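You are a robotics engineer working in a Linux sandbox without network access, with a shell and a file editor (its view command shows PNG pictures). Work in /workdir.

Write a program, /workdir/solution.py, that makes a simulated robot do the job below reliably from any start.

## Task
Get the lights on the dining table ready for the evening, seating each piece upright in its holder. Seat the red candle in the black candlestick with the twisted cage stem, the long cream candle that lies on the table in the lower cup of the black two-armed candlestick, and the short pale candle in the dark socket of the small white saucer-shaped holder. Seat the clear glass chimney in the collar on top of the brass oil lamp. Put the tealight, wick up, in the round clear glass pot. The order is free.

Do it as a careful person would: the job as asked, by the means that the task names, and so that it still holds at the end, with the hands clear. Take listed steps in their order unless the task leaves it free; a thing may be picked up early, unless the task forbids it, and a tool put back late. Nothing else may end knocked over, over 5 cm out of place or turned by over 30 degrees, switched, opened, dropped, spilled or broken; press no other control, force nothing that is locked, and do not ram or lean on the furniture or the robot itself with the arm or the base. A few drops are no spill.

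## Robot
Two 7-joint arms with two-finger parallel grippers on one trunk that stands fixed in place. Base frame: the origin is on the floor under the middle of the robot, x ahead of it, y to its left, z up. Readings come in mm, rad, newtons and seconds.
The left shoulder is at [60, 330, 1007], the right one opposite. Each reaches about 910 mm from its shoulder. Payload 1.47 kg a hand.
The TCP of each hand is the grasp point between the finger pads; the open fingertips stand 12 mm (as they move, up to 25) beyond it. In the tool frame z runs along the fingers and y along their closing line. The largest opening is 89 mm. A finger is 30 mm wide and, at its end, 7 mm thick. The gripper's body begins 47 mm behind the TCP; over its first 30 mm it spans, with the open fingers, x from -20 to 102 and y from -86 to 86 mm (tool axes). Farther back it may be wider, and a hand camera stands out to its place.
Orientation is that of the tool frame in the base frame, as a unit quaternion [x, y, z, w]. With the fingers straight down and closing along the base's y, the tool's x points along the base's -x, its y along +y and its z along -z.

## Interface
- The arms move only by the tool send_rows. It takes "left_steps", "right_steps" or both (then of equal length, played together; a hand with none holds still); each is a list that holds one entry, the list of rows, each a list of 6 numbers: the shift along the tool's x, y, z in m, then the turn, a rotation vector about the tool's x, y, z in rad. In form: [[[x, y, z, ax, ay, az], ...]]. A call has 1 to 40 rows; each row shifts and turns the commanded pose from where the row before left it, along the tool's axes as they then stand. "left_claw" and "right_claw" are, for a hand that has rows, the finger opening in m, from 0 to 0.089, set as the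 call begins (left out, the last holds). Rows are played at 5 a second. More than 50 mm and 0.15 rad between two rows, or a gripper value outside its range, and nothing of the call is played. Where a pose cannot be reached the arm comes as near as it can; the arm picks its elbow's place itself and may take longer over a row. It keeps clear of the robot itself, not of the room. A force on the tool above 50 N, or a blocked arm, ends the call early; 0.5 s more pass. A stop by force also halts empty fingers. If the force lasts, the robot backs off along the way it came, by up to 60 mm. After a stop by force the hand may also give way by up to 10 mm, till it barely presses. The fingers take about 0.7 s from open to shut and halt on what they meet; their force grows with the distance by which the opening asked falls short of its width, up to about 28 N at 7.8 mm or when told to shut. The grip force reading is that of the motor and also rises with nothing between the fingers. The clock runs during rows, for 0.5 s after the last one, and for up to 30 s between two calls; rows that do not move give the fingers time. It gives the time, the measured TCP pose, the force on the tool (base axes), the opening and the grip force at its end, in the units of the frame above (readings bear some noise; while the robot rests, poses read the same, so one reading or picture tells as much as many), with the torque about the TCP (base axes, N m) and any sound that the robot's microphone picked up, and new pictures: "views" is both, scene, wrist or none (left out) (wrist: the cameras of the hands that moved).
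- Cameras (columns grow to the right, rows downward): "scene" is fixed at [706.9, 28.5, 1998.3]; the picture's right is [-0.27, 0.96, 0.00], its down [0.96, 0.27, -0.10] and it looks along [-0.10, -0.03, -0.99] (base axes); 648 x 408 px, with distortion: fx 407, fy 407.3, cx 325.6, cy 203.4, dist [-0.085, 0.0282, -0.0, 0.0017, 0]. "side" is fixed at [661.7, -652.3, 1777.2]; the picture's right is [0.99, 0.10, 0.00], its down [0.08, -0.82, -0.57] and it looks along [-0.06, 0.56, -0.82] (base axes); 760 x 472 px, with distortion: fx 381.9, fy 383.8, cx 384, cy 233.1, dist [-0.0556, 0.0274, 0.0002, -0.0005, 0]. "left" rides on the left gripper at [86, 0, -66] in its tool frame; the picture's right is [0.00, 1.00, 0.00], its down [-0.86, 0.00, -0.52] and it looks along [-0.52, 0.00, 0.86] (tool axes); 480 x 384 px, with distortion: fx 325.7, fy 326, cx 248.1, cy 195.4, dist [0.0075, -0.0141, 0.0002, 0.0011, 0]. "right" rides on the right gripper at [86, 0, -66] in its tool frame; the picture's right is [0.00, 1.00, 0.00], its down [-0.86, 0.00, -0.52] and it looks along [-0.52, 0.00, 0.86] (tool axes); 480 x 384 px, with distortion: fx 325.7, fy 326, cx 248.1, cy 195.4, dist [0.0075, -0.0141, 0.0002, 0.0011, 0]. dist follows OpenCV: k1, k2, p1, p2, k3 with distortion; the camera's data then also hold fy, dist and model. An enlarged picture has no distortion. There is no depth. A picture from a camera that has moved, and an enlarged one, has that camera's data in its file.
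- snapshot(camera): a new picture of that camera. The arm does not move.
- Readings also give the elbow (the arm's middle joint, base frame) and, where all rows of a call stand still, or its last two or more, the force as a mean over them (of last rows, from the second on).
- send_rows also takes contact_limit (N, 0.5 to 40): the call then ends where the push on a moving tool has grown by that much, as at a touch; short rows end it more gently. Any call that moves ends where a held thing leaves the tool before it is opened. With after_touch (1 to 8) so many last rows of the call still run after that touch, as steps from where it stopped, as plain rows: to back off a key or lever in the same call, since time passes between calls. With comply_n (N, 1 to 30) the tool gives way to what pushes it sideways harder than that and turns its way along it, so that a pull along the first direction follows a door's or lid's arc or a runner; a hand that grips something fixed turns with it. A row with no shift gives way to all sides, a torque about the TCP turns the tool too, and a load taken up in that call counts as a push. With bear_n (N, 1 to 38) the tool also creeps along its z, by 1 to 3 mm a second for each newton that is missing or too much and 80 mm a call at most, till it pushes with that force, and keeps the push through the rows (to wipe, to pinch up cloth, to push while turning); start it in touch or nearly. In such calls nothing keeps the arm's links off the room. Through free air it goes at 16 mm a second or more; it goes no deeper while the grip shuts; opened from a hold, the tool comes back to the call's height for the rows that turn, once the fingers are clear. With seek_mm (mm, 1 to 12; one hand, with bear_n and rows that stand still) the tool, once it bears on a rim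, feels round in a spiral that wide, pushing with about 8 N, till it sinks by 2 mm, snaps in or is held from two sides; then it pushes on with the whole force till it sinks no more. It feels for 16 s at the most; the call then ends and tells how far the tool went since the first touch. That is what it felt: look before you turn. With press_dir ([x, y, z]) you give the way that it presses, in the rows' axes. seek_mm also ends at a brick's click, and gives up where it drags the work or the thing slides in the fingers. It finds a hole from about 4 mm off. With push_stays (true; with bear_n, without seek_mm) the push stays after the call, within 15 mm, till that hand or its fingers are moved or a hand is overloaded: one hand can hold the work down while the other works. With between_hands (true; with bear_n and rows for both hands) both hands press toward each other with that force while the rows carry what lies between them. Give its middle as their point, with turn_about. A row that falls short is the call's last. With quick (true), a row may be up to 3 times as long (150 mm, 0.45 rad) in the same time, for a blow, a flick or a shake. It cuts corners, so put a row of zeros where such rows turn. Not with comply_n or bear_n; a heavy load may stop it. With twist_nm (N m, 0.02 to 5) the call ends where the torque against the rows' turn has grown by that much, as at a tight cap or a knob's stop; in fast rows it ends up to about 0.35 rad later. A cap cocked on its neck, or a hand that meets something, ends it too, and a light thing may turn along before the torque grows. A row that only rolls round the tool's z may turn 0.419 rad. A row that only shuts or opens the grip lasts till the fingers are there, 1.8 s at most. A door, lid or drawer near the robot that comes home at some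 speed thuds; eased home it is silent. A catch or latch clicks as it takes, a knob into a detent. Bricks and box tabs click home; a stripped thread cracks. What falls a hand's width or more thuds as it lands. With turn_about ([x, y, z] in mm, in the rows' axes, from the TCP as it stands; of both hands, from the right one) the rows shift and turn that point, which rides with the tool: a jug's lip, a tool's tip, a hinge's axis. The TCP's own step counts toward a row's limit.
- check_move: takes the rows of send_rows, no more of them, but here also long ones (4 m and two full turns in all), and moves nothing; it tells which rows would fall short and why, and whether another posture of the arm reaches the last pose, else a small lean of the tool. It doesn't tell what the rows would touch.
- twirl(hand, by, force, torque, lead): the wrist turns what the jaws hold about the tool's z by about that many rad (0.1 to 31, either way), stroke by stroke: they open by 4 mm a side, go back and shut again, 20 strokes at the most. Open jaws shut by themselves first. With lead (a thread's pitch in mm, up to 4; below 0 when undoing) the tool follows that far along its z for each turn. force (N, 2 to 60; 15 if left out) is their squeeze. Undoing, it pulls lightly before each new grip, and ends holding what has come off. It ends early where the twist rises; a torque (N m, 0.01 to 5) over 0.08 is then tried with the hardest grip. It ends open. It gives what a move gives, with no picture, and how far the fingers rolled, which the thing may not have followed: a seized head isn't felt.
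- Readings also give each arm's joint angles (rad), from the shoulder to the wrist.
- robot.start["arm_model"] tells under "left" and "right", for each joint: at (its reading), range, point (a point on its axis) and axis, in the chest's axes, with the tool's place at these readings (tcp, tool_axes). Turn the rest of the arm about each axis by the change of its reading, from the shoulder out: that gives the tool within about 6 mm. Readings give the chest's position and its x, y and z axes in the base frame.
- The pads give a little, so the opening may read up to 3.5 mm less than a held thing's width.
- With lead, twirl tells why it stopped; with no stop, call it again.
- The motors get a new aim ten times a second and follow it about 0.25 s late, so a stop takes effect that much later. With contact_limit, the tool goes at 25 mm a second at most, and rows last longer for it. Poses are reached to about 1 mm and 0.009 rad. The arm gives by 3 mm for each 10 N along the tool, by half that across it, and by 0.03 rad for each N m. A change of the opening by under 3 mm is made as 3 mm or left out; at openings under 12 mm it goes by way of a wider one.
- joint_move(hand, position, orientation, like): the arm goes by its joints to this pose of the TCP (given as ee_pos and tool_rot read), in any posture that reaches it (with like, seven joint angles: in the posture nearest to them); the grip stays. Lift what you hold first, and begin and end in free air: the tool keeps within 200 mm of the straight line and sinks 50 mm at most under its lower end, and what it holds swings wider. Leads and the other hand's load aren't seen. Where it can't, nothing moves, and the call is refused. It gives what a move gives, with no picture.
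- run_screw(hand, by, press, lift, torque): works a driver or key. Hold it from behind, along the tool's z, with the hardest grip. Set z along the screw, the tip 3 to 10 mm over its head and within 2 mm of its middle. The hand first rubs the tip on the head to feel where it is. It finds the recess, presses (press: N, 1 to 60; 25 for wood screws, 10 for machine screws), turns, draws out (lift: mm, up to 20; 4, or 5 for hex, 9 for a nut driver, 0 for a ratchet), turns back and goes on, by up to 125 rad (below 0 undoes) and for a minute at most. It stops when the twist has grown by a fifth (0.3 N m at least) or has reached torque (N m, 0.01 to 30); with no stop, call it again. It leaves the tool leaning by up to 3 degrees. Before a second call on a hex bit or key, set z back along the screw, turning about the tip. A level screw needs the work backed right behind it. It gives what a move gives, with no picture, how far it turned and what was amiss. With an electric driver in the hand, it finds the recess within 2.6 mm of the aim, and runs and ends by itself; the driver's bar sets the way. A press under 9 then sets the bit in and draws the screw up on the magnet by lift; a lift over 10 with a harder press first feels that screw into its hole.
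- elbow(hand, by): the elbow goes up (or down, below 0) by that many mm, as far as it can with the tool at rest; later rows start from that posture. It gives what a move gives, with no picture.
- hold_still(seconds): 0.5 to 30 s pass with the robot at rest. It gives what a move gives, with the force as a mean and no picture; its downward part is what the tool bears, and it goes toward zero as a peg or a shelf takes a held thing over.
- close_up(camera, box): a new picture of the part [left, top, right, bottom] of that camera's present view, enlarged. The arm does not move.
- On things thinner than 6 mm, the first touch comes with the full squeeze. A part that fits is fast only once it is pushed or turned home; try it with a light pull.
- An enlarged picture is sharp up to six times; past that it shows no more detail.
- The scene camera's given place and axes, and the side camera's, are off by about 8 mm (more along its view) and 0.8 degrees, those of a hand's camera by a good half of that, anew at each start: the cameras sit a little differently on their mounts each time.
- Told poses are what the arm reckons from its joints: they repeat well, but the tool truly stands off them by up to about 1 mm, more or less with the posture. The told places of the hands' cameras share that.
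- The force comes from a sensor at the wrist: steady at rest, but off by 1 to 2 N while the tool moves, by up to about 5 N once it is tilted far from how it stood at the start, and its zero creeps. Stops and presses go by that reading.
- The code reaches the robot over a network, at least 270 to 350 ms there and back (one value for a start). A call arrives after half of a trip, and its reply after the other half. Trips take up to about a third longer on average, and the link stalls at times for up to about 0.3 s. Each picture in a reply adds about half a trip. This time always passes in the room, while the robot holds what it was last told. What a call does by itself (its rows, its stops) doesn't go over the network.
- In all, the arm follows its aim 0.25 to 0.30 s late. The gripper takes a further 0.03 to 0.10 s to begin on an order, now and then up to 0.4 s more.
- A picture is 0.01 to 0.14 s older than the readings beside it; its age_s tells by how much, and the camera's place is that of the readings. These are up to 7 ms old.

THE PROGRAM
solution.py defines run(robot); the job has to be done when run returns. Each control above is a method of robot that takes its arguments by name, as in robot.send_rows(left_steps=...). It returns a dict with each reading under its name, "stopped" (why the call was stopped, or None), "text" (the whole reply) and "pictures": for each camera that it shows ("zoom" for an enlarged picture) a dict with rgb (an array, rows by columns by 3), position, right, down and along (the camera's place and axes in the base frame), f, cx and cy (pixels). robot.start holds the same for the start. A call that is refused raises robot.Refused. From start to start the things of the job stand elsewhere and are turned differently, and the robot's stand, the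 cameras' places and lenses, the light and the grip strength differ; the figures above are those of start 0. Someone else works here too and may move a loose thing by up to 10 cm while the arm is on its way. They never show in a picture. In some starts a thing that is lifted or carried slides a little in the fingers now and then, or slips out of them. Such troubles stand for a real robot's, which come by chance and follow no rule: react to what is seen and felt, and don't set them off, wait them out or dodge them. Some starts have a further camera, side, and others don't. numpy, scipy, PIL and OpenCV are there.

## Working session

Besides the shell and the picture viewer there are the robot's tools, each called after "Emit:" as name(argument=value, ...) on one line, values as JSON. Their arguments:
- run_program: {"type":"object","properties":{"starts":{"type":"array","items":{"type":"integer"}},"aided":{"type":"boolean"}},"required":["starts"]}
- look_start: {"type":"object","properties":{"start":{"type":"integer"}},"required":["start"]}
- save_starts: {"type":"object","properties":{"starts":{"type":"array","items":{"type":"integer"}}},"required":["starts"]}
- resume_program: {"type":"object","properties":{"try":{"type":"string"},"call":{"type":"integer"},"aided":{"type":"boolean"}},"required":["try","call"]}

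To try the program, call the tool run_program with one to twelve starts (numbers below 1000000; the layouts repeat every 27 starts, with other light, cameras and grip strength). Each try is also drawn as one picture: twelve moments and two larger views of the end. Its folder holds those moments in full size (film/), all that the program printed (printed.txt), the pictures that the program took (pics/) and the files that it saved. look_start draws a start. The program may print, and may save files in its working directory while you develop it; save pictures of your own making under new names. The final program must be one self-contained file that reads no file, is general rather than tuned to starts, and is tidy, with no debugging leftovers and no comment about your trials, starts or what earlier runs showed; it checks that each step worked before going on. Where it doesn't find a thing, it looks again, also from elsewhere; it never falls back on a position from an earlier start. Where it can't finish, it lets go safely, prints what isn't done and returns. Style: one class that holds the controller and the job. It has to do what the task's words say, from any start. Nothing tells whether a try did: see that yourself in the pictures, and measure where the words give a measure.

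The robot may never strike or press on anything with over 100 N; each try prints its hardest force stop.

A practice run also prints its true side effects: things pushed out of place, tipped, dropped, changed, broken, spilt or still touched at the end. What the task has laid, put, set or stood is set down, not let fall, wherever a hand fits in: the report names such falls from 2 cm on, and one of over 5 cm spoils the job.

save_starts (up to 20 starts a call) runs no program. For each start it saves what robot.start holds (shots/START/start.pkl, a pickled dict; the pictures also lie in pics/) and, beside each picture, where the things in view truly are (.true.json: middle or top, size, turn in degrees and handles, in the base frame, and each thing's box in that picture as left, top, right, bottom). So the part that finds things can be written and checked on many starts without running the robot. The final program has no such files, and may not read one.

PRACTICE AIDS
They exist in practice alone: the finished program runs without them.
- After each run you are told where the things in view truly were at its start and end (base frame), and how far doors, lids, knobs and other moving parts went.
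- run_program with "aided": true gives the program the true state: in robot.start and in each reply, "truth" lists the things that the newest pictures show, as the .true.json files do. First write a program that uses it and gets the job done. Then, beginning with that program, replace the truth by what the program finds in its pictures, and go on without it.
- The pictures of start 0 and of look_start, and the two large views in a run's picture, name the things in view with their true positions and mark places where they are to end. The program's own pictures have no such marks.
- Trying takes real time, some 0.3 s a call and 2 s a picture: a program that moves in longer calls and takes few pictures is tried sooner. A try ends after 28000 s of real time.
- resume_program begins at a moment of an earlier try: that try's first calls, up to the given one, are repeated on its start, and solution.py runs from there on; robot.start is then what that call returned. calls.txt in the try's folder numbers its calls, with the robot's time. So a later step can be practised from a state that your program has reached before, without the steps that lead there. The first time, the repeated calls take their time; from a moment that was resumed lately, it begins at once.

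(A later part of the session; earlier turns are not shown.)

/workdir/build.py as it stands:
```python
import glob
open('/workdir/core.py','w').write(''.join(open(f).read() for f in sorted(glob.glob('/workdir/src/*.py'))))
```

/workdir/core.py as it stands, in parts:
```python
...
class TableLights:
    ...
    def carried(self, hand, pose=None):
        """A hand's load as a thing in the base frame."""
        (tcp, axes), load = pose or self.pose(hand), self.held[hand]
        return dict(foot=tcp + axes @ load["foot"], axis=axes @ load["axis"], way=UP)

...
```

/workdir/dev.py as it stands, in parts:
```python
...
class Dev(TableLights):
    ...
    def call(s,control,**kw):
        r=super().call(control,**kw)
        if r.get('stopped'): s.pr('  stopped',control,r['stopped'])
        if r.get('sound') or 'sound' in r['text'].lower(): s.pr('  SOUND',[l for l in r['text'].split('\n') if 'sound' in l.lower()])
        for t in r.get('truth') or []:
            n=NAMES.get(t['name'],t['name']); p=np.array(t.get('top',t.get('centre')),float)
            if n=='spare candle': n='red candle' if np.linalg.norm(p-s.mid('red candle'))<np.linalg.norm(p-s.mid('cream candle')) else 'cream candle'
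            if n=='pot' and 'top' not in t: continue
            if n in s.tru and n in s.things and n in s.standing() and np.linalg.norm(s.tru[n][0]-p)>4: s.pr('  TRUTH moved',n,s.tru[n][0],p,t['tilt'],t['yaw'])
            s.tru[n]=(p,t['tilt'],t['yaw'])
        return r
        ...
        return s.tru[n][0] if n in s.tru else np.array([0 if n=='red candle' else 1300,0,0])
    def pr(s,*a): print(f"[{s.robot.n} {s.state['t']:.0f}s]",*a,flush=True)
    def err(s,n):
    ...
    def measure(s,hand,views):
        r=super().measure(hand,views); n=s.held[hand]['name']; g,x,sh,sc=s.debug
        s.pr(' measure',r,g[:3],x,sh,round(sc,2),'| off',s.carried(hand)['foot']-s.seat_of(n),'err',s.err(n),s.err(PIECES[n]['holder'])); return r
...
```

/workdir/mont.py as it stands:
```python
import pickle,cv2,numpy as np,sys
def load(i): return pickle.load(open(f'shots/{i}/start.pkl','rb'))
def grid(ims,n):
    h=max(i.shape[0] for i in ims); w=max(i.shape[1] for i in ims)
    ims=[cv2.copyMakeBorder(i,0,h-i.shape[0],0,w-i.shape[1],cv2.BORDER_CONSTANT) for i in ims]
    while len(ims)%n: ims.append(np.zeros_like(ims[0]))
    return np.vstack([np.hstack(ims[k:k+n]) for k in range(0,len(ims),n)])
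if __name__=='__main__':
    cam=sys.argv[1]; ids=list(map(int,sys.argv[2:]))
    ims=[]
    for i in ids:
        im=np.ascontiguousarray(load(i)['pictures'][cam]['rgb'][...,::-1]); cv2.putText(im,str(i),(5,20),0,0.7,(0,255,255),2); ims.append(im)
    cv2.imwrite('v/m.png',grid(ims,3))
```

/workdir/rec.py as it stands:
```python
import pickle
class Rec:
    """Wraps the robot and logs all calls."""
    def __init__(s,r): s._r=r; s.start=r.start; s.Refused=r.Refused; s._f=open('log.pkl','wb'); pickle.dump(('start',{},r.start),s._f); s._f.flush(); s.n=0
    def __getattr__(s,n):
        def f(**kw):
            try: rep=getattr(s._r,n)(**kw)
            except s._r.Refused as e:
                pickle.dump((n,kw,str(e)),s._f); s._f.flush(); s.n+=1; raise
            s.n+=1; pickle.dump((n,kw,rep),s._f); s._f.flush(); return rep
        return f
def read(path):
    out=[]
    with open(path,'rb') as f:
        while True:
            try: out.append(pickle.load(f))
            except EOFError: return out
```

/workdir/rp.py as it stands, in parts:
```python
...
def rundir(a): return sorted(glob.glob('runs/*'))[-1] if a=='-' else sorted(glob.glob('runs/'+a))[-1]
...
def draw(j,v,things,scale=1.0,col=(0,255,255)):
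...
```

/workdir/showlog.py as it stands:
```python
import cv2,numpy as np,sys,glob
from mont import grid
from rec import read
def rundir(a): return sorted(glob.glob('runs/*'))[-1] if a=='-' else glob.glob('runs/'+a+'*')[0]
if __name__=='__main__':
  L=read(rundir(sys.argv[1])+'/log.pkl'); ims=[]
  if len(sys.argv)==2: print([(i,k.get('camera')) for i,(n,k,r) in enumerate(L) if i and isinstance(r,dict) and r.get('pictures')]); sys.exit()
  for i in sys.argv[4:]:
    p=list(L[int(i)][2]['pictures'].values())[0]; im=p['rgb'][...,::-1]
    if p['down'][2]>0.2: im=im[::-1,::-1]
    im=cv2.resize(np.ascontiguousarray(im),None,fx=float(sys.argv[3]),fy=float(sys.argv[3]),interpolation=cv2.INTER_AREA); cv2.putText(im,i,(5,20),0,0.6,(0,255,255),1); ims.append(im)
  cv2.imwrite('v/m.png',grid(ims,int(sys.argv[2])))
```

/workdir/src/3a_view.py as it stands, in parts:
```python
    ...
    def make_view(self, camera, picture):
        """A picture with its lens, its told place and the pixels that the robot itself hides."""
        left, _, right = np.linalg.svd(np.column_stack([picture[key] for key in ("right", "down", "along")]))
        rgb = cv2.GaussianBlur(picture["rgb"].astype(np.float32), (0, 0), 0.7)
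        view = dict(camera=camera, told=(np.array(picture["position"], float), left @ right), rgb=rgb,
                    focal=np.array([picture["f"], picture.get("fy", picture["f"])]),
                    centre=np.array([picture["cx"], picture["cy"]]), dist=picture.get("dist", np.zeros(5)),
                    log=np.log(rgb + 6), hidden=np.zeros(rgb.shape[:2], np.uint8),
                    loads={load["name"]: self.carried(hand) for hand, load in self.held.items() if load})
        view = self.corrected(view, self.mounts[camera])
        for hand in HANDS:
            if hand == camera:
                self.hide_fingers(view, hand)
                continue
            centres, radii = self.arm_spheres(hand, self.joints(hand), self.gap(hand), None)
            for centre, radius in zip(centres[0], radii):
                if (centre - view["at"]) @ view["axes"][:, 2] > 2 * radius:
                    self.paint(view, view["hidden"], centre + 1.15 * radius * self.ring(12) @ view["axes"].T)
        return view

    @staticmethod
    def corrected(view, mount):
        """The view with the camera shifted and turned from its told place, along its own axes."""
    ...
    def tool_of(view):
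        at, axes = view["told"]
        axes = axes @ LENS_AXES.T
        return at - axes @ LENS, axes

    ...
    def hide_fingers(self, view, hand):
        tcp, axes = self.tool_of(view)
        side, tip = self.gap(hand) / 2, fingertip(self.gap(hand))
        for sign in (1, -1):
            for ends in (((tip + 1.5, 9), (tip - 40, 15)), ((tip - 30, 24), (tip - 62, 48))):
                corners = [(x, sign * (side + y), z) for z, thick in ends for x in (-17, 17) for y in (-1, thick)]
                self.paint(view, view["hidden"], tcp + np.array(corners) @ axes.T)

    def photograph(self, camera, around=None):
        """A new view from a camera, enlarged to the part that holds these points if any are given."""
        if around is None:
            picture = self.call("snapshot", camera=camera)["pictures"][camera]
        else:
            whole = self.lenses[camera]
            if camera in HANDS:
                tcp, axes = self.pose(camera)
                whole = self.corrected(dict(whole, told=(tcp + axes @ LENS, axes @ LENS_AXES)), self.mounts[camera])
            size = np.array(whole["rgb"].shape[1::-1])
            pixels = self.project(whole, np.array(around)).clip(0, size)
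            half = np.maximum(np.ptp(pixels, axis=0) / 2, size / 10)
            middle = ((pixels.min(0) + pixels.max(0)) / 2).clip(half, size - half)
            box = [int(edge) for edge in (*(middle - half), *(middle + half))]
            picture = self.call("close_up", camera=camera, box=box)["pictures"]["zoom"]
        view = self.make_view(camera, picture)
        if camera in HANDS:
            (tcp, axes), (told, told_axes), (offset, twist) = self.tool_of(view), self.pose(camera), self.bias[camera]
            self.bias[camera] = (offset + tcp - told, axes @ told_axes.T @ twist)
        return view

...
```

Emit:
run_program(starts=[0], aided=true)

```text
start 0: the program crashed; ended at 2 s after 1 calls; force stops 0; side effects: none; picture: runs/010_start0/film.png
truly, at the start (base frame, mm): spare candle middle [580.0, -20.0, 770.0], turned 180.0 degrees; twisted candlestick socket top [860.0, 300.0, 995.0], turned 180.0 degrees; spare candle middle [660.0, -100.0, 770.0], turned 180.0 degrees; twin candlestick low socket top [834.0, 118.0, 1006.0], turned 180.0 degrees; candle middle [590.0, 345.0, 770.0], turned 180.0 degrees; chamberstick socket top [710.0, 240.0, 772.0], turned 120.0 degrees; lamp chimney middle [647.0, 130.0, 845.0], turned -56.0 degrees; lamp gallery top [740.0, 0.0, 900.0], turned 180.0 degrees; tealight middle [764.0, -450.0, 767.0], turned 3.0 degrees; glass pot top [862.0, -274.0, 768.0], turned 130.0 degrees
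truly, at the end (base frame, mm): spare candle middle [580.0, -20.0, 770.0], turned 180.0 degrees; twisted candlestick socket top [860.0, 300.0, 995.0], turned 180.0 degrees; spare candle middle [660.0, -100.0, 770.0], turned 180.0 degrees; twin candlestick low socket top [834.0, 118.0, 1006.0], turned 180.0 degrees; candle middle [590.0, 345.0, 770.0], turned 180.0 degrees; chamberstick socket top [710.0, 240.0, 772.0], turned 120.0 degrees; lamp chimney middle [647.0, 130.0, 845.0], turned -56.0 degrees; lamp gallery top [740.0, 0.0, 900.0], turned 180.0 degrees; tealight middle [764.0, -450.0, 767.0], turned 3.0 degrees; glass pot top [862.0, -274.0, 768.0], turned 130.0 degrees
Traceback (most recent call last):
  File "/workdir/dev.py", line 48, in run
    Dev.tru={}; Dev(Rec(robot)).run()
                ~~~~~~~~~~~~~~~~~~~^^
  File "/workdir/core.py", line 1479, in run
    self.look_around()
    ~~~~~~~~~~~~~~~~^^
  File "/workdir/dev.py", line 42, in look_around
    super().look_around(); s.pr('looked',round(s.table,1),s.table_edge,'missing',[n for n in CLEAR if n not in s.things])
    ~~~~~~~~~~~~~~~~~~~^^
  File "/workdir/core.py", line 1061, in look_around
    views = self.survey(shift)
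  File "/workdir/core.py", line 1043, in survey
    self.park(hand)
    ~~~~~~~~~^^^^^^
  File "/workdir/core.py", line 456, in park
    self.travel(hand, goal)
    ~~~~~~~~~~~^^^^^^^^^^^^
  File "/workdir/core.py", line 401, in travel
    reply = self.call("joint_move", hand=hand, position=tcp.tolist(), like=joints.tolist(),
  File "/workdir/dev.py", line 17, in call
    s.tru[n]=(p,t['tilt'],t['yaw'])
                ~^^^^^^^^
KeyError: 'tilt'
```

```bash
cd /workdir && sed -i "s/t\['tilt'\]/t.get('tilt',0)/g" dev.py && wc -l src/*
```

```text
  129 src/0head.py
  240 src/1kin.py
   88 src/2move.py
   97 src/3a_view.py
  134 src/3b_cal.py
  338 src/3c_find.py
  111 src/3d_survey.py
  169 src/4plan.py
  191 src/5job.py
 1497 total
```

Emit:
run_program(starts=[0], aided=true)

```text
start 0: the program crashed; ended at 10 s after 4 calls; force stops 0; side effects: none; picture: runs/011_start0/film.png
truly, at the start (base frame, mm): spare candle middle [580.0, -20.0, 770.0], turned 180.0 degrees; twisted candlestick socket top [860.0, 300.0, 995.0], turned 180.0 degrees; spare candle middle [660.0, -100.0, 770.0], turned 180.0 degrees; twin candlestick low socket top [834.0, 118.0, 1006.0], turned 180.0 degrees; candle middle [590.0, 345.0, 770.0], turned 180.0 degrees; chamberstick socket top [710.0, 240.0, 772.0], turned 120.0 degrees; lamp chimney middle [647.0, 130.0, 845.0], turned -56.0 degrees; lamp gallery top [740.0, 0.0, 900.0], turned 180.0 degrees; tealight middle [764.0, -450.0, 767.0], turned 3.0 degrees; glass pot top [862.0, -274.0, 768.0], turned 130.0 degrees
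truly, at the end (base frame, mm): spare candle middle [580.0, -20.0, 770.0], turned 180.0 degrees; twisted candlestick socket top [860.0, 300.0, 995.0], turned 180.0 degrees; spare candle middle [660.0, -100.0, 770.0], turned 180.0 degrees; twin candlestick low socket top [834.0, 118.0, 1006.0], turned 180.0 degrees; candle middle [590.0, 345.0, 770.0], turned 180.0 degrees; chamberstick socket top [710.0, 240.0, 772.0], turned 120.0 degrees; lamp chimney middle [647.0, 130.0, 845.0], turned -56.0 degrees; lamp gallery top [740.0, 0.0, 900.0], turned 180.0 degrees; tealight middle [764.0, -450.0, 767.0], turned 3.0 degrees; glass pot top [862.0, -274.0, 768.0], turned 130.0 degrees; lamp wick wheel middle [740.0, 52.0, 888.0], turned to 0.0 degrees (shut 0.0, open 90.0)
truly, parts that move: lamp wick wheel turns from 0 (shut) to 90 (open) degrees: 0 at the start, 0 to 0 on the way, 0 at the end
Traceback (most recent call last):
  File "/workdir/dev.py", line 48, in run
    Dev.tru={}; Dev(Rec(robot)).run()
                ~~~~~~~~~~~~~~~~~~~^^
  File "/workdir/core.py", line 1479, in run
    self.look_around()
    ~~~~~~~~~~~~~~~~^^
  File "/workdir/dev.py", line 42, in look_around
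    super().look_around(); s.pr('looked',round(s.table,1),s.table_edge,'missing',[n for n in CLEAR if n not in s.things])
    ~~~~~~~~~~~~~~~~~~~^^
  File "/workdir/core.py", line 1061, in look_around
    views = self.survey(shift)
  File "/workdir/core.py", line 1053, in survey
    self.travel(hand, joints[0])
    ~~~~~~~~~~~^^^^^^^^^^^^^^^^^
  File "/workdir/core.py", line 401, in travel
    reply = self.call("joint_move", hand=hand, position=tcp.tolist(), like=joints.tolist(),
  File "/workdir/dev.py", line 17, in call
    s.tru[n]=(p,t.get('tilt',0),t['yaw'])
                                ~^^^^^^^
KeyError: 'yaw'
```

```bash
cd /workdir && sed -i "s/t\['yaw'\]/t.get('yaw',0)/g; s/            if n=='pot' and 'top' not in t: continue/            if n not in CLEAR or (n=='pot' and 'top' not in t): continue/; s/p=np.array(t.get('top',t.get('centre')),float)/p=np.array(t.get('top',t.get('centre',[0,0,0])),float)/" dev.py
```

```text
(no output)
```

Emit:
run_program(starts=[0], aided=true)

```text
start 0: the program crashed; ended at 295 s after 121 calls; force stops 0; side effects: taper is still touched; picture: runs/012_start0/film.png
truly, at the start (base frame, mm): spare candle middle [580.0, -20.0, 770.0], turned 180.0 degrees; twisted candlestick socket top [860.0, 300.0, 995.0], turned 180.0 degrees; spare candle middle [660.0, -100.0, 770.0], turned 180.0 degrees; twin candlestick low socket top [834.0, 118.0, 1006.0], turned 180.0 degrees; candle middle [590.0, 345.0, 770.0], turned 180.0 degrees; chamberstick socket top [710.0, 240.0, 772.0], turned 120.0 degrees; lamp chimney middle [647.0, 130.0, 845.0], turned -56.0 degrees; lamp gallery top [740.0, 0.0, 900.0], turned 180.0 degrees; tealight middle [764.0, -450.0, 767.0], turned 3.0 degrees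; glass pot top [862.0, -274.0, 768.0], turned 130.0 degrees
truly, at the end (base frame, mm): spare candle middle [580.0, -20.0, 770.0], turned 180.0 degrees; twisted candlestick socket top [860.0, 300.0, 995.0], turned 180.0 degrees; spare candle middle [660.0, -100.0, 770.0], turned 180.0 degrees; twin candlestick low socket top [827.0, 111.0, 1006.0], turned -176.0 degrees; candle middle [893.0, 140.0, 1025.0], turned 19.0 degrees; chamberstick socket top [710.0, 240.0, 772.0], turned 120.0 degrees; lamp chimney middle [740.0, -2.0, 985.0], turned -20.0 degrees; lamp gallery top [740.0, 0.0, 900.0], turned 180.0 degrees; tealight middle [764.0, -450.0, 767.0], turned 3.0 degrees; glass pot top [862.0, -274.0, 768.0], turned 130.0 degrees; lamp wick wheel middle [740.0, 52.0, 888.0], turned to 0.0 degrees (shut 0.0, open 90.0); twin candlestick middle [867.0, 81.0, 985.0], turned -176.0 degrees; twisted candlestick middle [860.0, 300.0, 886.0], turned 180.0 degrees; enamel chamberstick middle [698.0, 240.0, 782.0], turned 180.0 degrees; oil lamp middle [740.0, 0.0, 841.0], turned 180.0 degrees
truly, parts that move: lamp wick wheel turns from 0 (shut) to 90 (open) degrees: 0 at the start, 0 to 0 on the way, 0 at the end
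 the short candle and its holder cannot be seen together
Traceback (most recent call last):
  File "/workdir/core.py", line 1485, in run
    self.step(name)
    ~~~~~~~~~^^^^^^
  File "/workdir/core.py", line 1461, in step
    self.seat(hand)
    ~~~~~~~~~^^^^^^
  File "/workdir/core.py", line 1422, in seat
    self.insert(hand, angle)
    ~~~~~~~~~~~^^^^^^^^^^^^^
  File "/workdir/core.py", line 1384, in insert
    raise RuntimeError(f"the {name} and its holder cannot be seen together")
RuntimeError: the short candle and its holder cannot be seen together

During handling of the above exception, another exception occurred:

Traceback (most recent call last):
  File "/workdir/core.py", line 375, in call
    reply = getattr(self.robot, control)(**arguments)
  File "/workdir/rec.py", line 7, in f
    try: rep=getattr(s._r,n)(**kw)
             ~~~~~~~~~~~~~~~^^^^^^
Refused: row 1 steps farther than a row can; nothing moved

The above exception was the direct cause of the following exception:

Traceback (most recent call last):
  File "/workdir/dev.py", line 48, in run
    Dev.tru={}; Dev(Rec(robot)).run()
                ~~~~~~~~~~~~~~~~~~~^^
  File "/workdir/core.py", line 1490, in run
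    self.withdraw(hand)
    ~~~~~~~~~~~~~^^^^^^
  File "/workdir/core.py", line 1448, in withdraw
    self.glide(hand, ends[0 if self.held[hand] else room.argmax()], row=5, contact_limit=8)
    ~~~~~~~~~~^^^^^^^^^^^^^^^^^^^^^^^^^^^^^^^^^^^^^^^^^^^^^^^^^^^^^^^^^^^^^^^^^^^^^^^^^^^^^
  File "/workdir/core.py", line 437, in glide
    return self.shift(hand, [(pose[0] - tcp, row)], twist, **options)
           ~~~~~~~~~~^^^^^^^^^^^^^^^^^^^^^^^^^^^^^^^^^^^^^^^^^^^^^^^^
  File "/workdir/core.py", line 427, in shift
    reply = self.call("send_rows", **{hand + "_steps": [rows[first:first + 40]]}, **options)
  File "/workdir/dev.py", line 9, in call
    r=super().call(control,**kw)
  File "/workdir/core.py", line 377, in call
    raise RuntimeError(f"{control} was refused: {refusal}") from refusal
RuntimeError: send_rows was refused: row 1 steps farther than a row can; nothing moved
```

```bash
cd /workdir && grep -v '^ *File\|^ *[~^]' runs/012_start0/printed.txt | head -70; python3 showlog.py 012
```

```text
[30 48s] looked 758.7 514.0 missing []
[31 48s]   TRUTH moved red candle [ 660. -100.  770.] [580. -20. 770.] 90 180.0
[32 48s] direct chimney (np.float64(1.0), 'left')
[32 48s] take chimney left 42.0 120 -75.0 [-0.06  0.47  0.21  1.86  1.07  0.79  1.17]
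[37 84s]  relocate chimney False [0.87 2.3 ] (array([ 0.7, -0.6, -1.3]), 0)
[39 89s]  relocate chimney False [0.52 0.86] (array([ 0.3, -1.2, -1.3]), 0)
[43 100s]  took True 45.1
[48 103s]  relocate lamp False [0.65 2.32] (array([ 0.6,  0.1, -1.3]), 0)
[52 111s]  measure True [ 3.   -6.   -0.03] [-1.35  1.41  0.01  0.02  0.    0.14 -1.74 -1.57  0.79  0.02] [0.39 0.37] 0.47 | off [ 0.41  3.59 37.03] err (array([ 0.8,  1.1, -3. ]), 1) (array([-1.1, -1.5, -0.5]), 0)
[55 114s]  measure True [ 0.  0. -0.] [-1.34  0.22 -0.    0.02  0.    0.09  0.88 -0.   -0.41 -0.02] [0.45 0.43] 0.52 | off [-0.23 -0.13 26.58] err (array([ 1.2,  1. , -2. ]), 1) (array([-0.2, -1.5, -0.9]), 0)
[57 124s]   stopped send_rows stopped in row 31 (left hand): the force on the tool changed by as much as was asked; the commanded pose now lies on the row's line, as far along as the tool got
[57 124s]  lower -1.5 [0.2, 0.0, 0.5]
[63 129s]  confirm chimney True [0.51 2.65] [-0.14  0.34 -1.52] [ 0.03 -0.01  1.  ] (array([ 1.8,  0. , -2.4]), 0)
[65 129s] direct short candle (np.float64(1.66), 'left')
[66 135s] take short candle left 28.0 75 0.0 [-0.37  0.54  0.15  1.87  0.51  0.92 -2.16]
[71 143s]  relocate short candle False [0.92 1.71] (array([ 0.7,  0.2, -0.3]), 90)
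[73 147s]  relocate short candle False [0.8 1. ] (array([ 0.7,  0.5, -0.3]), 90)
[77 156s]  took True 22.0
[82 162s]  relocate saucer False [0.96 2.56] (array([ 2. , -0.3, -1.3]), 0)
[87 175s]  measure True [-6.   -3.   -0.03] [ 0.95  1.41  0.02  0.01  0.   -0.24 -0.38 -0.53  0.78 -0.  ] [0.64 0.67] 0.85 | off [ 3.55 -0.27 39.56] err (array([ 3.6, -0. ,  1.8]), 0) (array([ 1.6, -0.8, -0.5]), 0)
[90 178s]  measure True [-15.    -6.    -0.03] [-1.06 -0.28 -0.02  0.    0.   -0.03  0.42 -0.23  1.   -0.  ] [0.3  0.75] 0.77 | off [ 6.76 -0.17 14.12] err (array([ 4.7,  1.9, 21.8]), 0) (array([ 2. , -1. ,  0.5]), 0)
[93 180s]  measure True [-18.     9.     0.06] [-1.32 -2.34 -0.02  0.01  0.   -0.08  0.07 -0.21 -0.28 -0.01] [0.48 0.67] 0.8 | off [ 14.08   5.1  -15.52] err (array([17.7, -4.5, 82.8]), 3) (array([ 2.1, -1.3,  0.2]), 0)
[96 183s]  measure True [ -3. -12.  -0.] [ 0.15  0.1   0.    0.    0.   -0.   -0.65  0.64 -0.9  -0.01] [0.42 0.64] 0.36 | off [   1.46   81.58 -335.49] err (array([-17.2,  60.2, 275.5]), 3) (array([ 1.4, -0.6, -0.7]), 0)
[106 267s]  lower 148.8 [-0.6, 0.1, -0.8]
[109 268s]  measure False [-18.   3.  -0.] [ 0.    0.   -0.    0.    0.   -0.   -0.09  0.33 -0.69 -0.01] [0.18 0.67] 0.27 | off [  11.51   33.54 -175.5 ] err (array([-27. ,  61.5, 444. ]), 5) (array([ 1.4, -0.6, -0.7]), 0)
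short candle: the short candle and its holder cannot be seen together
[115 276s]  relocate saucer False [0.96 2.  ] (array([ 1.3,  0.4, -0.7]), 0)
[116 288s]   TRUTH moved twin stick [ 834.  118. 1006.] [ 827.  111. 1006.] 0 -176.0
[120 294s]  measure False [ 0.  0. -0.] [ 0.    0.    0.    0.    0.    0.    0.06 -0.15 -0.72 -0.  ] [0.  0.7] 0.0 | off [  1683.35    793.05 -17370.99] err (array([-973.9, -250.9, 9059.7]), 6) (array([ 1.3,  0.4, -0.7]), 0)
short candle: the short candle and its holder cannot be seen together
Traceback (most recent call last):
RuntimeError: the short candle and its holder cannot be seen together

During handling of the above exception, another exception occurred:

Traceback (most recent call last):
Refused: row 1 steps farther than a row can; nothing moved

The above exception was the direct cause of the following exception:

Traceback (most recent call last):
RuntimeError: send_rows was refused: row 1 steps farther than a row can; nothing moved
[(5, 'left'), (7, 'left'), (9, 'left'), (11, 'left'), (13, 'left'), (18, 'right'), (20, 'right'), (22, 'right'), (24, 'right'), (26, 'right'), (29, 'scene'), (30, 'scene'), (31, 'scene'), (32, 'scene'), (35, 'scene'), (36, 'scene'), (37, 'left'), (39, 'left'), (46, 'scene'), (47, 'scene'), (48, 'left'), (51, 'left'), (52, 'right'), (54, 'left'), (55, 'right'), (61, 'right'), (62, 'scene'), (63, 'scene'), (64, 'scene'), (65, 'scene'), (69, 'scene'), (70, 'scene'), (71, 'left'), (73, 'left'), (80, 'scene'), (81, 'scene'), (82, 'left'), (86, 'left'), (87, 'right'), (89, 'left'), (90, 'right'), (92, 'left'), (93, 'right'), (95, 'left'), (96, 'right'), (108, 'left'), (109, 'right'), (113, 'scene'), (114, 'scene'), (115, 'left'), (119, 'left'), (120, 'right')]
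```

View /workdir/runs/012_start0/film.png

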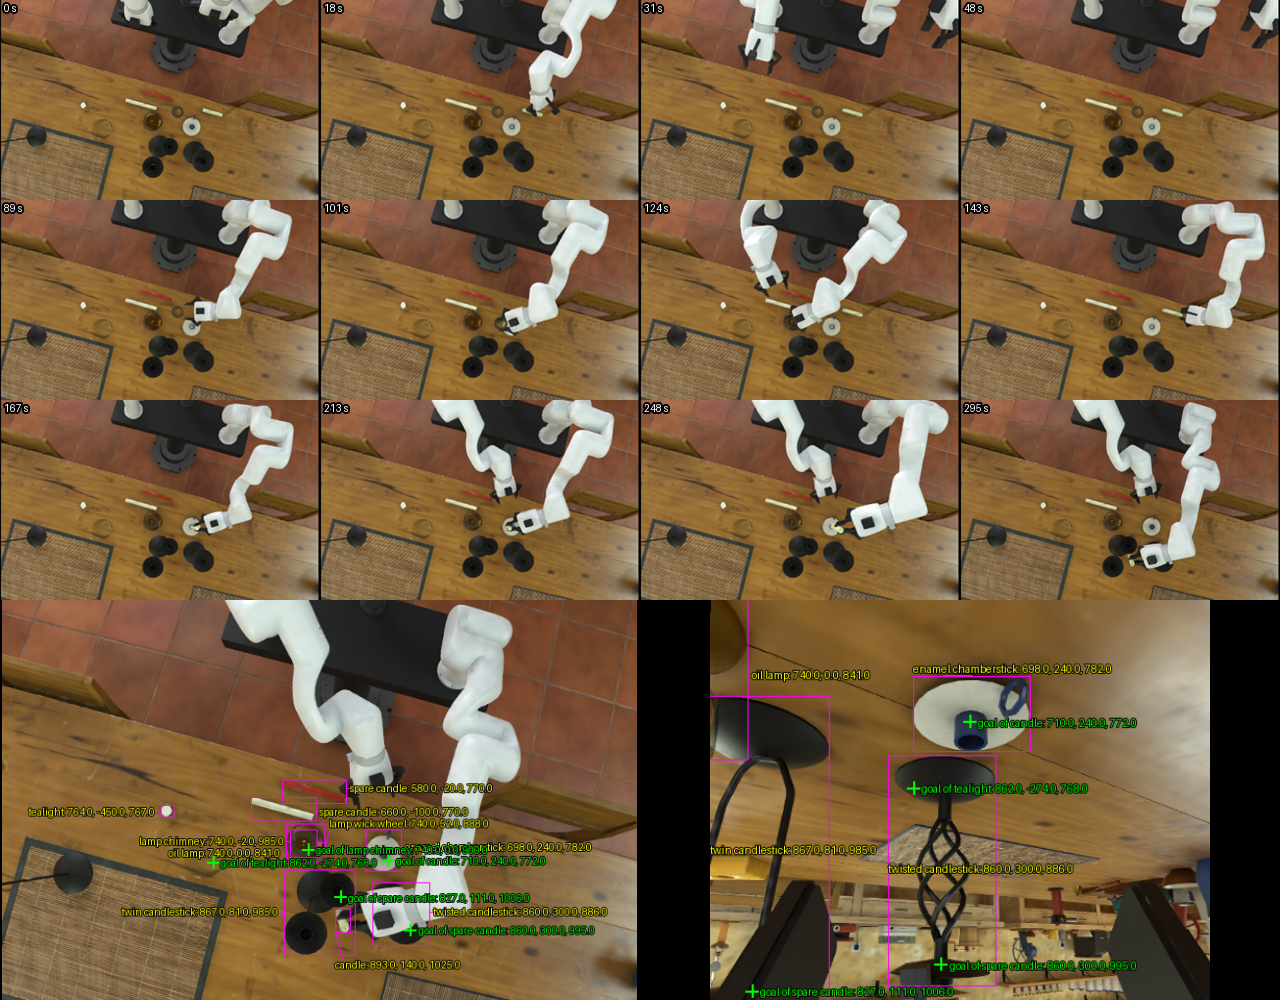

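```bash
cd /workdir && python3 - <<'EOF'
s=open('src/3a_view.py').read()
a=s.index("            (tcp, axes), (told, told_axes)"); b=s.index("        return view\n\n    @staticmethod\n    def sample")
s=s[:a]+'''            tcp, axes = self.tool_of(view)
            twist = Rotation.from_matrix(axes) * Rotation.from_quat(self.state[camera + "_tool_rot"]).inv()
            self.bias[camera] = (tcp - self.state[camera + "_ee_pos"], twist.as_matrix())
'''+s[b:]
open('src/3a_view.py','w').write(s)
s=open('dev.py').read()
s=s.replace("        r=super().measure(hand,views); n=","        r=super().measure(hand,views); s.dump('m',views[-1:]); n=")
s=s.replace("    def pr(s","""    def dump(s,tag,views):
        from rp import draw
        T={**s.things,**{l['name']:s.carried(h) for h,l in s.held.items() if l}}
        cv2.imwrite(f'{tag}{s.robot.n:03}.jpg',np.hstack([draw(s,v,T) for v in views]))
    def pr(s""")
open('dev.py','w').write(s)
EOF
python3 build.py; python3 showlog.py 012 4 1 37 39 48 51 52 55 61 82 86 87 89 90
```

```text
(no output)
```

View /workdir/v/m.png

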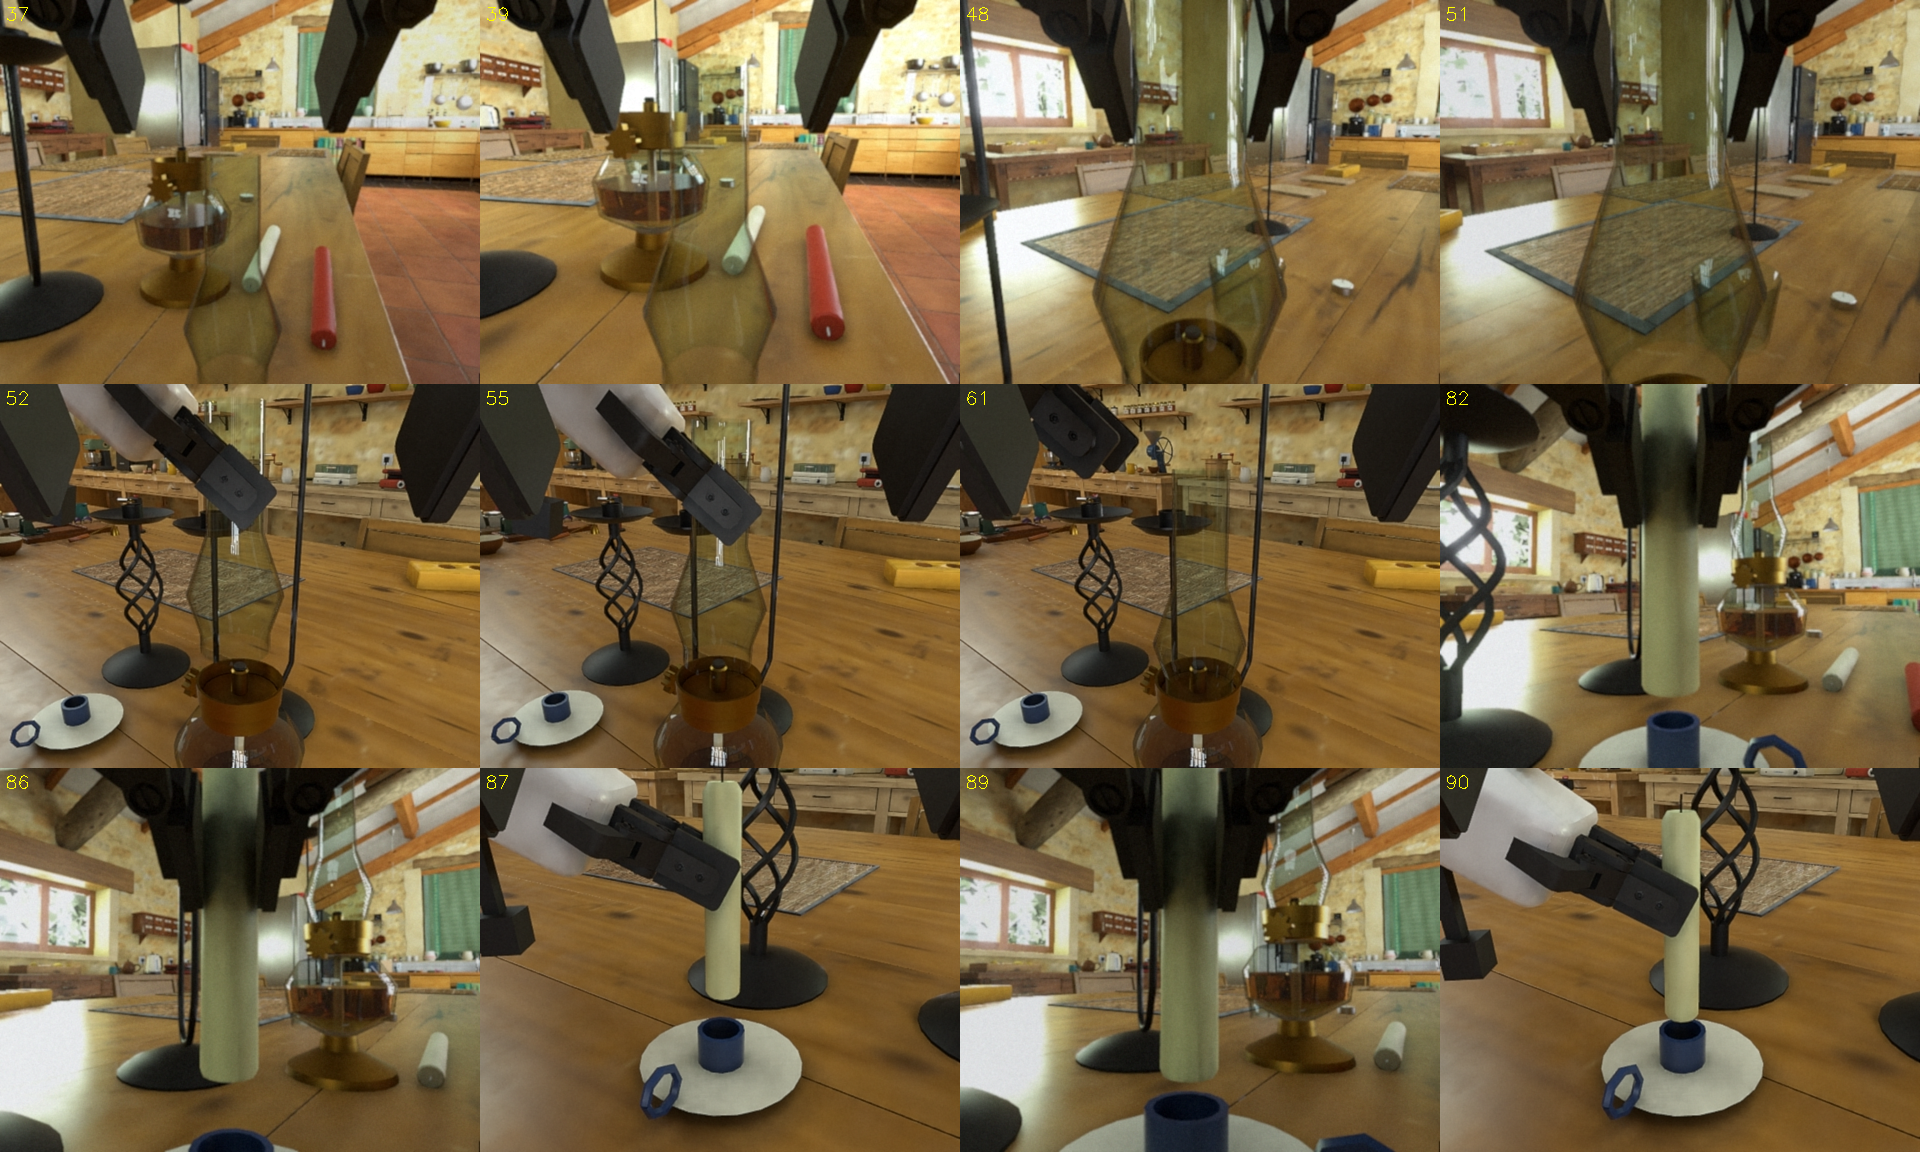

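Emit:
run_program(starts=[0], aided=true)

```text
start 0: the program ran to its end; ended at 1340 s after 705 calls; force stops 0; side effects: none; picture: runs/013_start0/film.png
truly, at the start (base frame, mm): spare candle middle [580.0, -20.0, 770.0], turned 180.0 degrees; twisted candlestick socket top [860.0, 300.0, 995.0], turned 180.0 degrees; spare candle middle [660.0, -100.0, 770.0], turned 180.0 degrees; twin candlestick low socket top [834.0, 118.0, 1006.0], turned 180.0 degrees; candle middle [590.0, 345.0, 770.0], turned 180.0 degrees; chamberstick socket top [710.0, 240.0, 772.0], turned 120.0 degrees; lamp chimney middle [647.0, 130.0, 845.0], turned -56.0 degrees; lamp gallery top [740.0, 0.0, 900.0], turned 180.0 degrees; tealight middle [764.0, -450.0, 767.0], turned 3.0 degrees; glass pot top [862.0, -274.0, 768.0], turned 130.0 degrees
truly, at the end (base frame, mm): spare candle middle [862.0, 300.0, 1095.0], turned 96.0 degrees; twisted candlestick socket top [860.0, 300.0, 995.0], turned 180.0 degrees; spare candle middle [660.0, -100.0, 770.0], turned 180.0 degrees; twin candlestick low socket top [834.0, 118.0, 1006.0], turned 180.0 degrees; candle middle [710.0, 239.0, 837.0], turned 34.0 degrees; chamberstick socket top [710.0, 240.0, 772.0], turned 120.0 degrees; lamp chimney middle [742.0, -1.0, 985.0], turned -28.0 degrees; lamp gallery top [740.0, 0.0, 900.0], turned 180.0 degrees; tealight middle [864.0, -266.0, 775.0], turned 10.0 degrees; glass pot top [861.0, -274.0, 768.0], turned 130.0 degrees
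truly, parts that move: lamp wick wheel turns from 0 (shut) to 90 (open) degrees: 0 at the start, 0 to 0 on the way, 0 at the end
 1.94] (array([-0.9, -0.8, -0.6]), 90)
cream candle: the cream candle is no longer where it was
[397 749s] looked 758.4 516.0 missing ['short candle']
[399 749s] direct cream candle None
[399 749s] relay (np.float64(1.92), 'right')
[399 749s] take cream candle right -20.0 70.0 0.0 [0.21 0.71 0.01 1.59 0.46 0.82 1.47]
[404 766s]  relocate cream candle False [0.68 1.94] (array([-0.9, -0.7, -0.6]), 90)
cream candle: the cream candle is no longer where it was
[487 922s] looked 758.4 516.0 missing ['short candle']
[489 922s] direct cream candle None
[489 922s] relay (np.float64(1.92), 'right')
[489 922s] take cream candle right -20.0 70.0 0.0 [0.21 0.71 0.01 1.59 0.46 0.82 1.47]
[494 939s]  relocate cream candle False [0.69 1.94] (array([-0.8, -0.7, -0.6]), 90)
cream candle: the cream candle is no longer where it was
[577 1098s] looked 758.4 516.0 missing ['short candle']
[579 1098s] direct cream candle None
[579 1098s] relay (np.float64(1.92), 'right')
[579 1098s] take cream candle right -20.0 70.0 0.0 [0.21 0.71 0.01 1.59 0.46 0.82 1.47]
[584 1115s]  relocate cream candle False [0.69 1.97] (array([-0.8, -0.7, -0.6]), 90)
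cream candle: the cream candle is no longer where it was
[667 1271s] looked 758.4 516.0 missing ['short candle']
[669 1271s] direct cream candle None
[669 1271s] relay (np.float64(1.92), 'right')
[669 1271s] take cream candle right -20.0 70.0 0.0 [0.21 0.71 0.01 1.59 0.46 0.82 1.47]
[674 1288s]  relocate cream candle False [0.68 1.94] (array([-0.9, -0.7, -0.6]), 90)
cream candle: the cream candle is no longer where it was
[678 1292s] direct tealight (np.float64(2.13), 'right')
[678 1292s] take tealight right 60.0 5 -15.0 [-0.1   0.79 -0.08  1.65 -0.03  0.18  0.15]
[683 1299s]  relocate tealight False [0.93 1.05] (array([ 1.3, -0.4, -1.1]), 0)
[685 1303s]  relocate tealight False [1. 1.] (array([-0.3, -2.1, -1.1]), 0)
[689 1312s]  took True 36.4
[694 1314s]  relocate pot False [0.66 2.1 ] (array([ 0.1, -1. , -1.6]), 0)
[696 1320s]  relocate pot False [0.67 0.43] (array([-0.9, -1.1, -1.6]), 0)
[698 1329s]   stopped send_rows stopped in row 34 (right hand): the force on the tool changed by as much as was asked; the commanded pose now lies on the row's line, as far along as the tool got
[698 1329s]  lower 25.6 [-0.5, -0.9, -1.2]
[700 1332s]   TRUTH moved tealight [ 871. -274.  805.] [ 864. -266.  775.] 0 10.0
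[704 1335s]  confirm tealight True [1. 1.] [3. 9. 0.] [0. 0. 1.] (array([ 0.1, -0.1, -1.1]), 0)
Not done: ['short candle', 'cream candle']
```

```bash
cd /workdir && cut -c1-230 runs/013_start0/printed.txt | grep -v 'stopped send' | head -64; cat > mj.py <<'EOF'
import sys,glob,cv2
from mont import grid
from rp import rundir
fs=sorted(sum((glob.glob(rundir(sys.argv[1])+'/'+p+'.jpg') for p in sys.argv[3:]),[])); ims=[]
for f in fs:
    im=cv2.imread(f); cv2.putText(im,f.split('/')[-1][:-4],(5,20),0,0.6,(0,255,0),2); ims.append(im)
cv2.imwrite('v/m.png',grid(ims,int(sys.argv[2])))
EOF
python3 mj.py 013_start0 4 'm*'
```

```text
[30 48s] looked 758.4 516.0 missing []
[31 48s]   TRUTH moved red candle [ 660. -100.  770.] [580. -20. 770.] 90 180.0
[32 48s] direct chimney (np.float64(1.0), 'left')
[32 48s] take chimney left 42.0 120 -75.0 [-0.06  0.47  0.21  1.86  1.07  0.79  1.17]
[37 84s]  relocate chimney False [0.89 2.3 ] (array([ 0.8, -0.8, -1.6]), 0)
[39 89s]  relocate chimney False [0.47 0.86] (array([ 0.7, -1.4, -1.6]), 0)
[43 100s]  took True 45.1
[48 104s]  relocate lamp False [0.64 2.33] (array([ 1.3, -0. , -1.6]), 0)
[52 113s]  measure True [ 0. -3. -0.] [-0.24  1.53  0.01  0.   -0.    0.18 -1.41 -0.26 -0.28  0.01] [0.45 0.44] 0.43 | off [ 0.56  1.32 40.61] err (array([ 0.7,  0.6, -2.3]), 0) (array([-0.1, -0.3, -1.9]), 0)
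[55 115s]  measure True [-3.   -3.   -0.03] [-0.09  1.69  0.   -0.04 -0.    0.18  1.17 -0.09  1.56 -0.01] [0.53 0.36] 0.52 | off [-0.95 -1.12 27.06] err (array([-0.1,  0.8,  0.7]), 0) (array([ 1.1, -0.4, -0.3]), 0)
[57 125s]  lower 2.4 [-0.2, -0.1, 0.5]
[63 131s]  confirm chimney True [0.49 2.79] [ 1.21 -1.75 -2.06] [0.02 0.01 1.  ] (array([ 1.9, -0.6, -2.4]), 0)
[65 131s] direct short candle (np.float64(1.67), 'left')
[66 136s] take short candle left 28.0 75 0.0 [-0.37  0.55  0.15  1.87  0.51  0.91 -2.16]
[71 143s]  relocate short candle False [0.95 1.71] (array([ 0.7,  0.3, -0.6]), 90)
[73 148s]  relocate short candle False [0.82 1.  ] (array([ 0.8,  0.5, -0.6]), 90)
[77 157s]  took True 22.0
[82 163s]  relocate saucer False [0.94 2.53] (array([ 1.7, -0.1, -1.6]), 0)
[87 176s]  measure True [ 0.  0. -0.] [-2.2   0.16 -0.   -0.02 -0.    0.16  0.28 -0.7   0.87 -0.02] [0.64 0.65] 0.88 | off [ 0.1  -0.04 53.39] err (array([ 1.9, -0.7,  2.6]), 0) (array([ 2. , -0.8, -0.7]), 0)
[90 178s]  measure True [ 6.  0. -0.] [-3.27  0.9   0.    0.05  0.   -0.02  0.02 -0.31  1.23  0.01] [0.64 0.68] 0.93 | off [ 0.43 -0.49 28.01] err (array([ 2.2, -0.5, -0.5]), 0) (array([ 2. , -1.1,  0.5]), 0)
[92 189s]  lower -0.7 [-0.1, 0.2, -0.2]
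[98 194s]  confirm short candle False
short candle: the short candle is not seen in its holder
[181 346s] looked 758.4 516.0 missing ['short candle']
short candle: it or its holder is not to be found
[183 346s] direct red candle (np.float64(1.23), 'left')
[183 346s] take red candle left 35.0 75 0.0 [ 0.35  0.66  0.17  1.77  0.85  0.6  -1.79]
[188 360s]  relocate red candle False [0.92 1.53] (array([ 0.6,  0.2, -0.6]), 90)
[190 365s]  relocate red candle False [1.   0.66] (array([ 0.5,  0.3, -0.6]), 90)
[194 374s]  took True 22.0
[200 379s]  relocate twisted stick False [0.61 1.82] (array([ 2. ,  0.8, -1.6]), 0)
[204 387s]  measure True [ 3.  0. -0.] [-0.    0.29  0.   -0.    0.    0.06 -0.66  0.3   2.17  0.01] [0.53 0.73] 1.0 | off [ 0.65 -0.25 40.05] err (array([ 1.3,  1.8, -2.4]), 0) (array([1.3, 1. , 0.6]), 0)
[207 390s]  measure True [ 0. -3. -0.] [-0.68  2.86  0.    0.01  0.    0.    0.13 -0.24  0.2  -0.  ] [0.56 0.74] 1.0 | off [-0.57 -0.02 25.78] err (array([ 1.4,  0.8, -1.5]), 0) (array([1.5, 0.8, 0.8]), 0)
[209 399s]  lower -2.5 [-0.1, -0.2, 0.7]
[215 404s]  confirm red candle True [0.92 2.  ] [-2.17 -3.13 -3.2 ] [-0.02 -0.05  1.  ] (array([-4.5, -6.8, -2.6]), 0)
[217 404s] direct cream candle None
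[217 404s] relay (np.float64(1.92), 'right')
[218 410s] take cream candle right -20.0 70.0 0.0 [0.21 0.71 0.01 1.59 0.46 0.82 1.47]
[224 418s]  relocate cream candle False [0.69 1.94] (array([-0.7, -0.6, -0.6]), 90)
cream candle: the cream candle is no longer where it was
[307 576s] looked 758.4 516.0 missing ['short candle']
[309 576s] direct cream candle None
[309 576s] relay (np.float64(1.92), 'right')
[309 576s] take cream candle right -20.0 70.0 0.0 [0.21 0.71 0.01 1.59 0.46 0.82 1.47]
[314 593s]  relocate cream candle False [0.67 1.94] (array([-0.9, -0.8, -0.6]), 90)
cream candle: the cream candle is no longer where it was
[397 749s] looked 758.4 516.0 missing ['short candle']
[399 749s] direct cream candle None
[399 749s] relay (np.float64(1.92), 'right')
[399 749s] take cream candle right -20.0 70.0 0.0 [0.21 0.71 0.01 1.59 0.46 0.82 1.47]
[404 766s]  relocate cream candle False [0.68 1.94] (array([-0.9, -0.7, -0.6]), 90)
cream candle: the cream candle is no longer where it was
[487 922s] looked 758.4 516.0 missing ['short candle']
[489 922s] direct cream candle None
[489 922s] relay (np.float64(1.92), 'right')
[489 922s] take cream candle right -20.0 70.0 0.0 [0.21 0.71 0.01 1.59 0.46 0.82 1.47]
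[494 939s]  relocate cream candle False [0.69 1.94] (array([-0.8, -0.7, -0.6]), 90)
cream candle: the cream candle is no longer where it was
[577 1098s] looked 758.4 516.0 missing ['short candle']
[579 1098s] direct cream candle None
[579 1098s] relay (np.float64(1.92), 'right')
[579 1098s] take cream candle right -20.0 70.0 0.0 [0.21 0.71 0.01 1.59 0.46 0.82 1.47]
[584 1115s]  relocate cream candle False [0.69 1.97] (array([-0.8, -0.7, -0.6]), 90)
cream candle: the cream candle is no longer where it was
```

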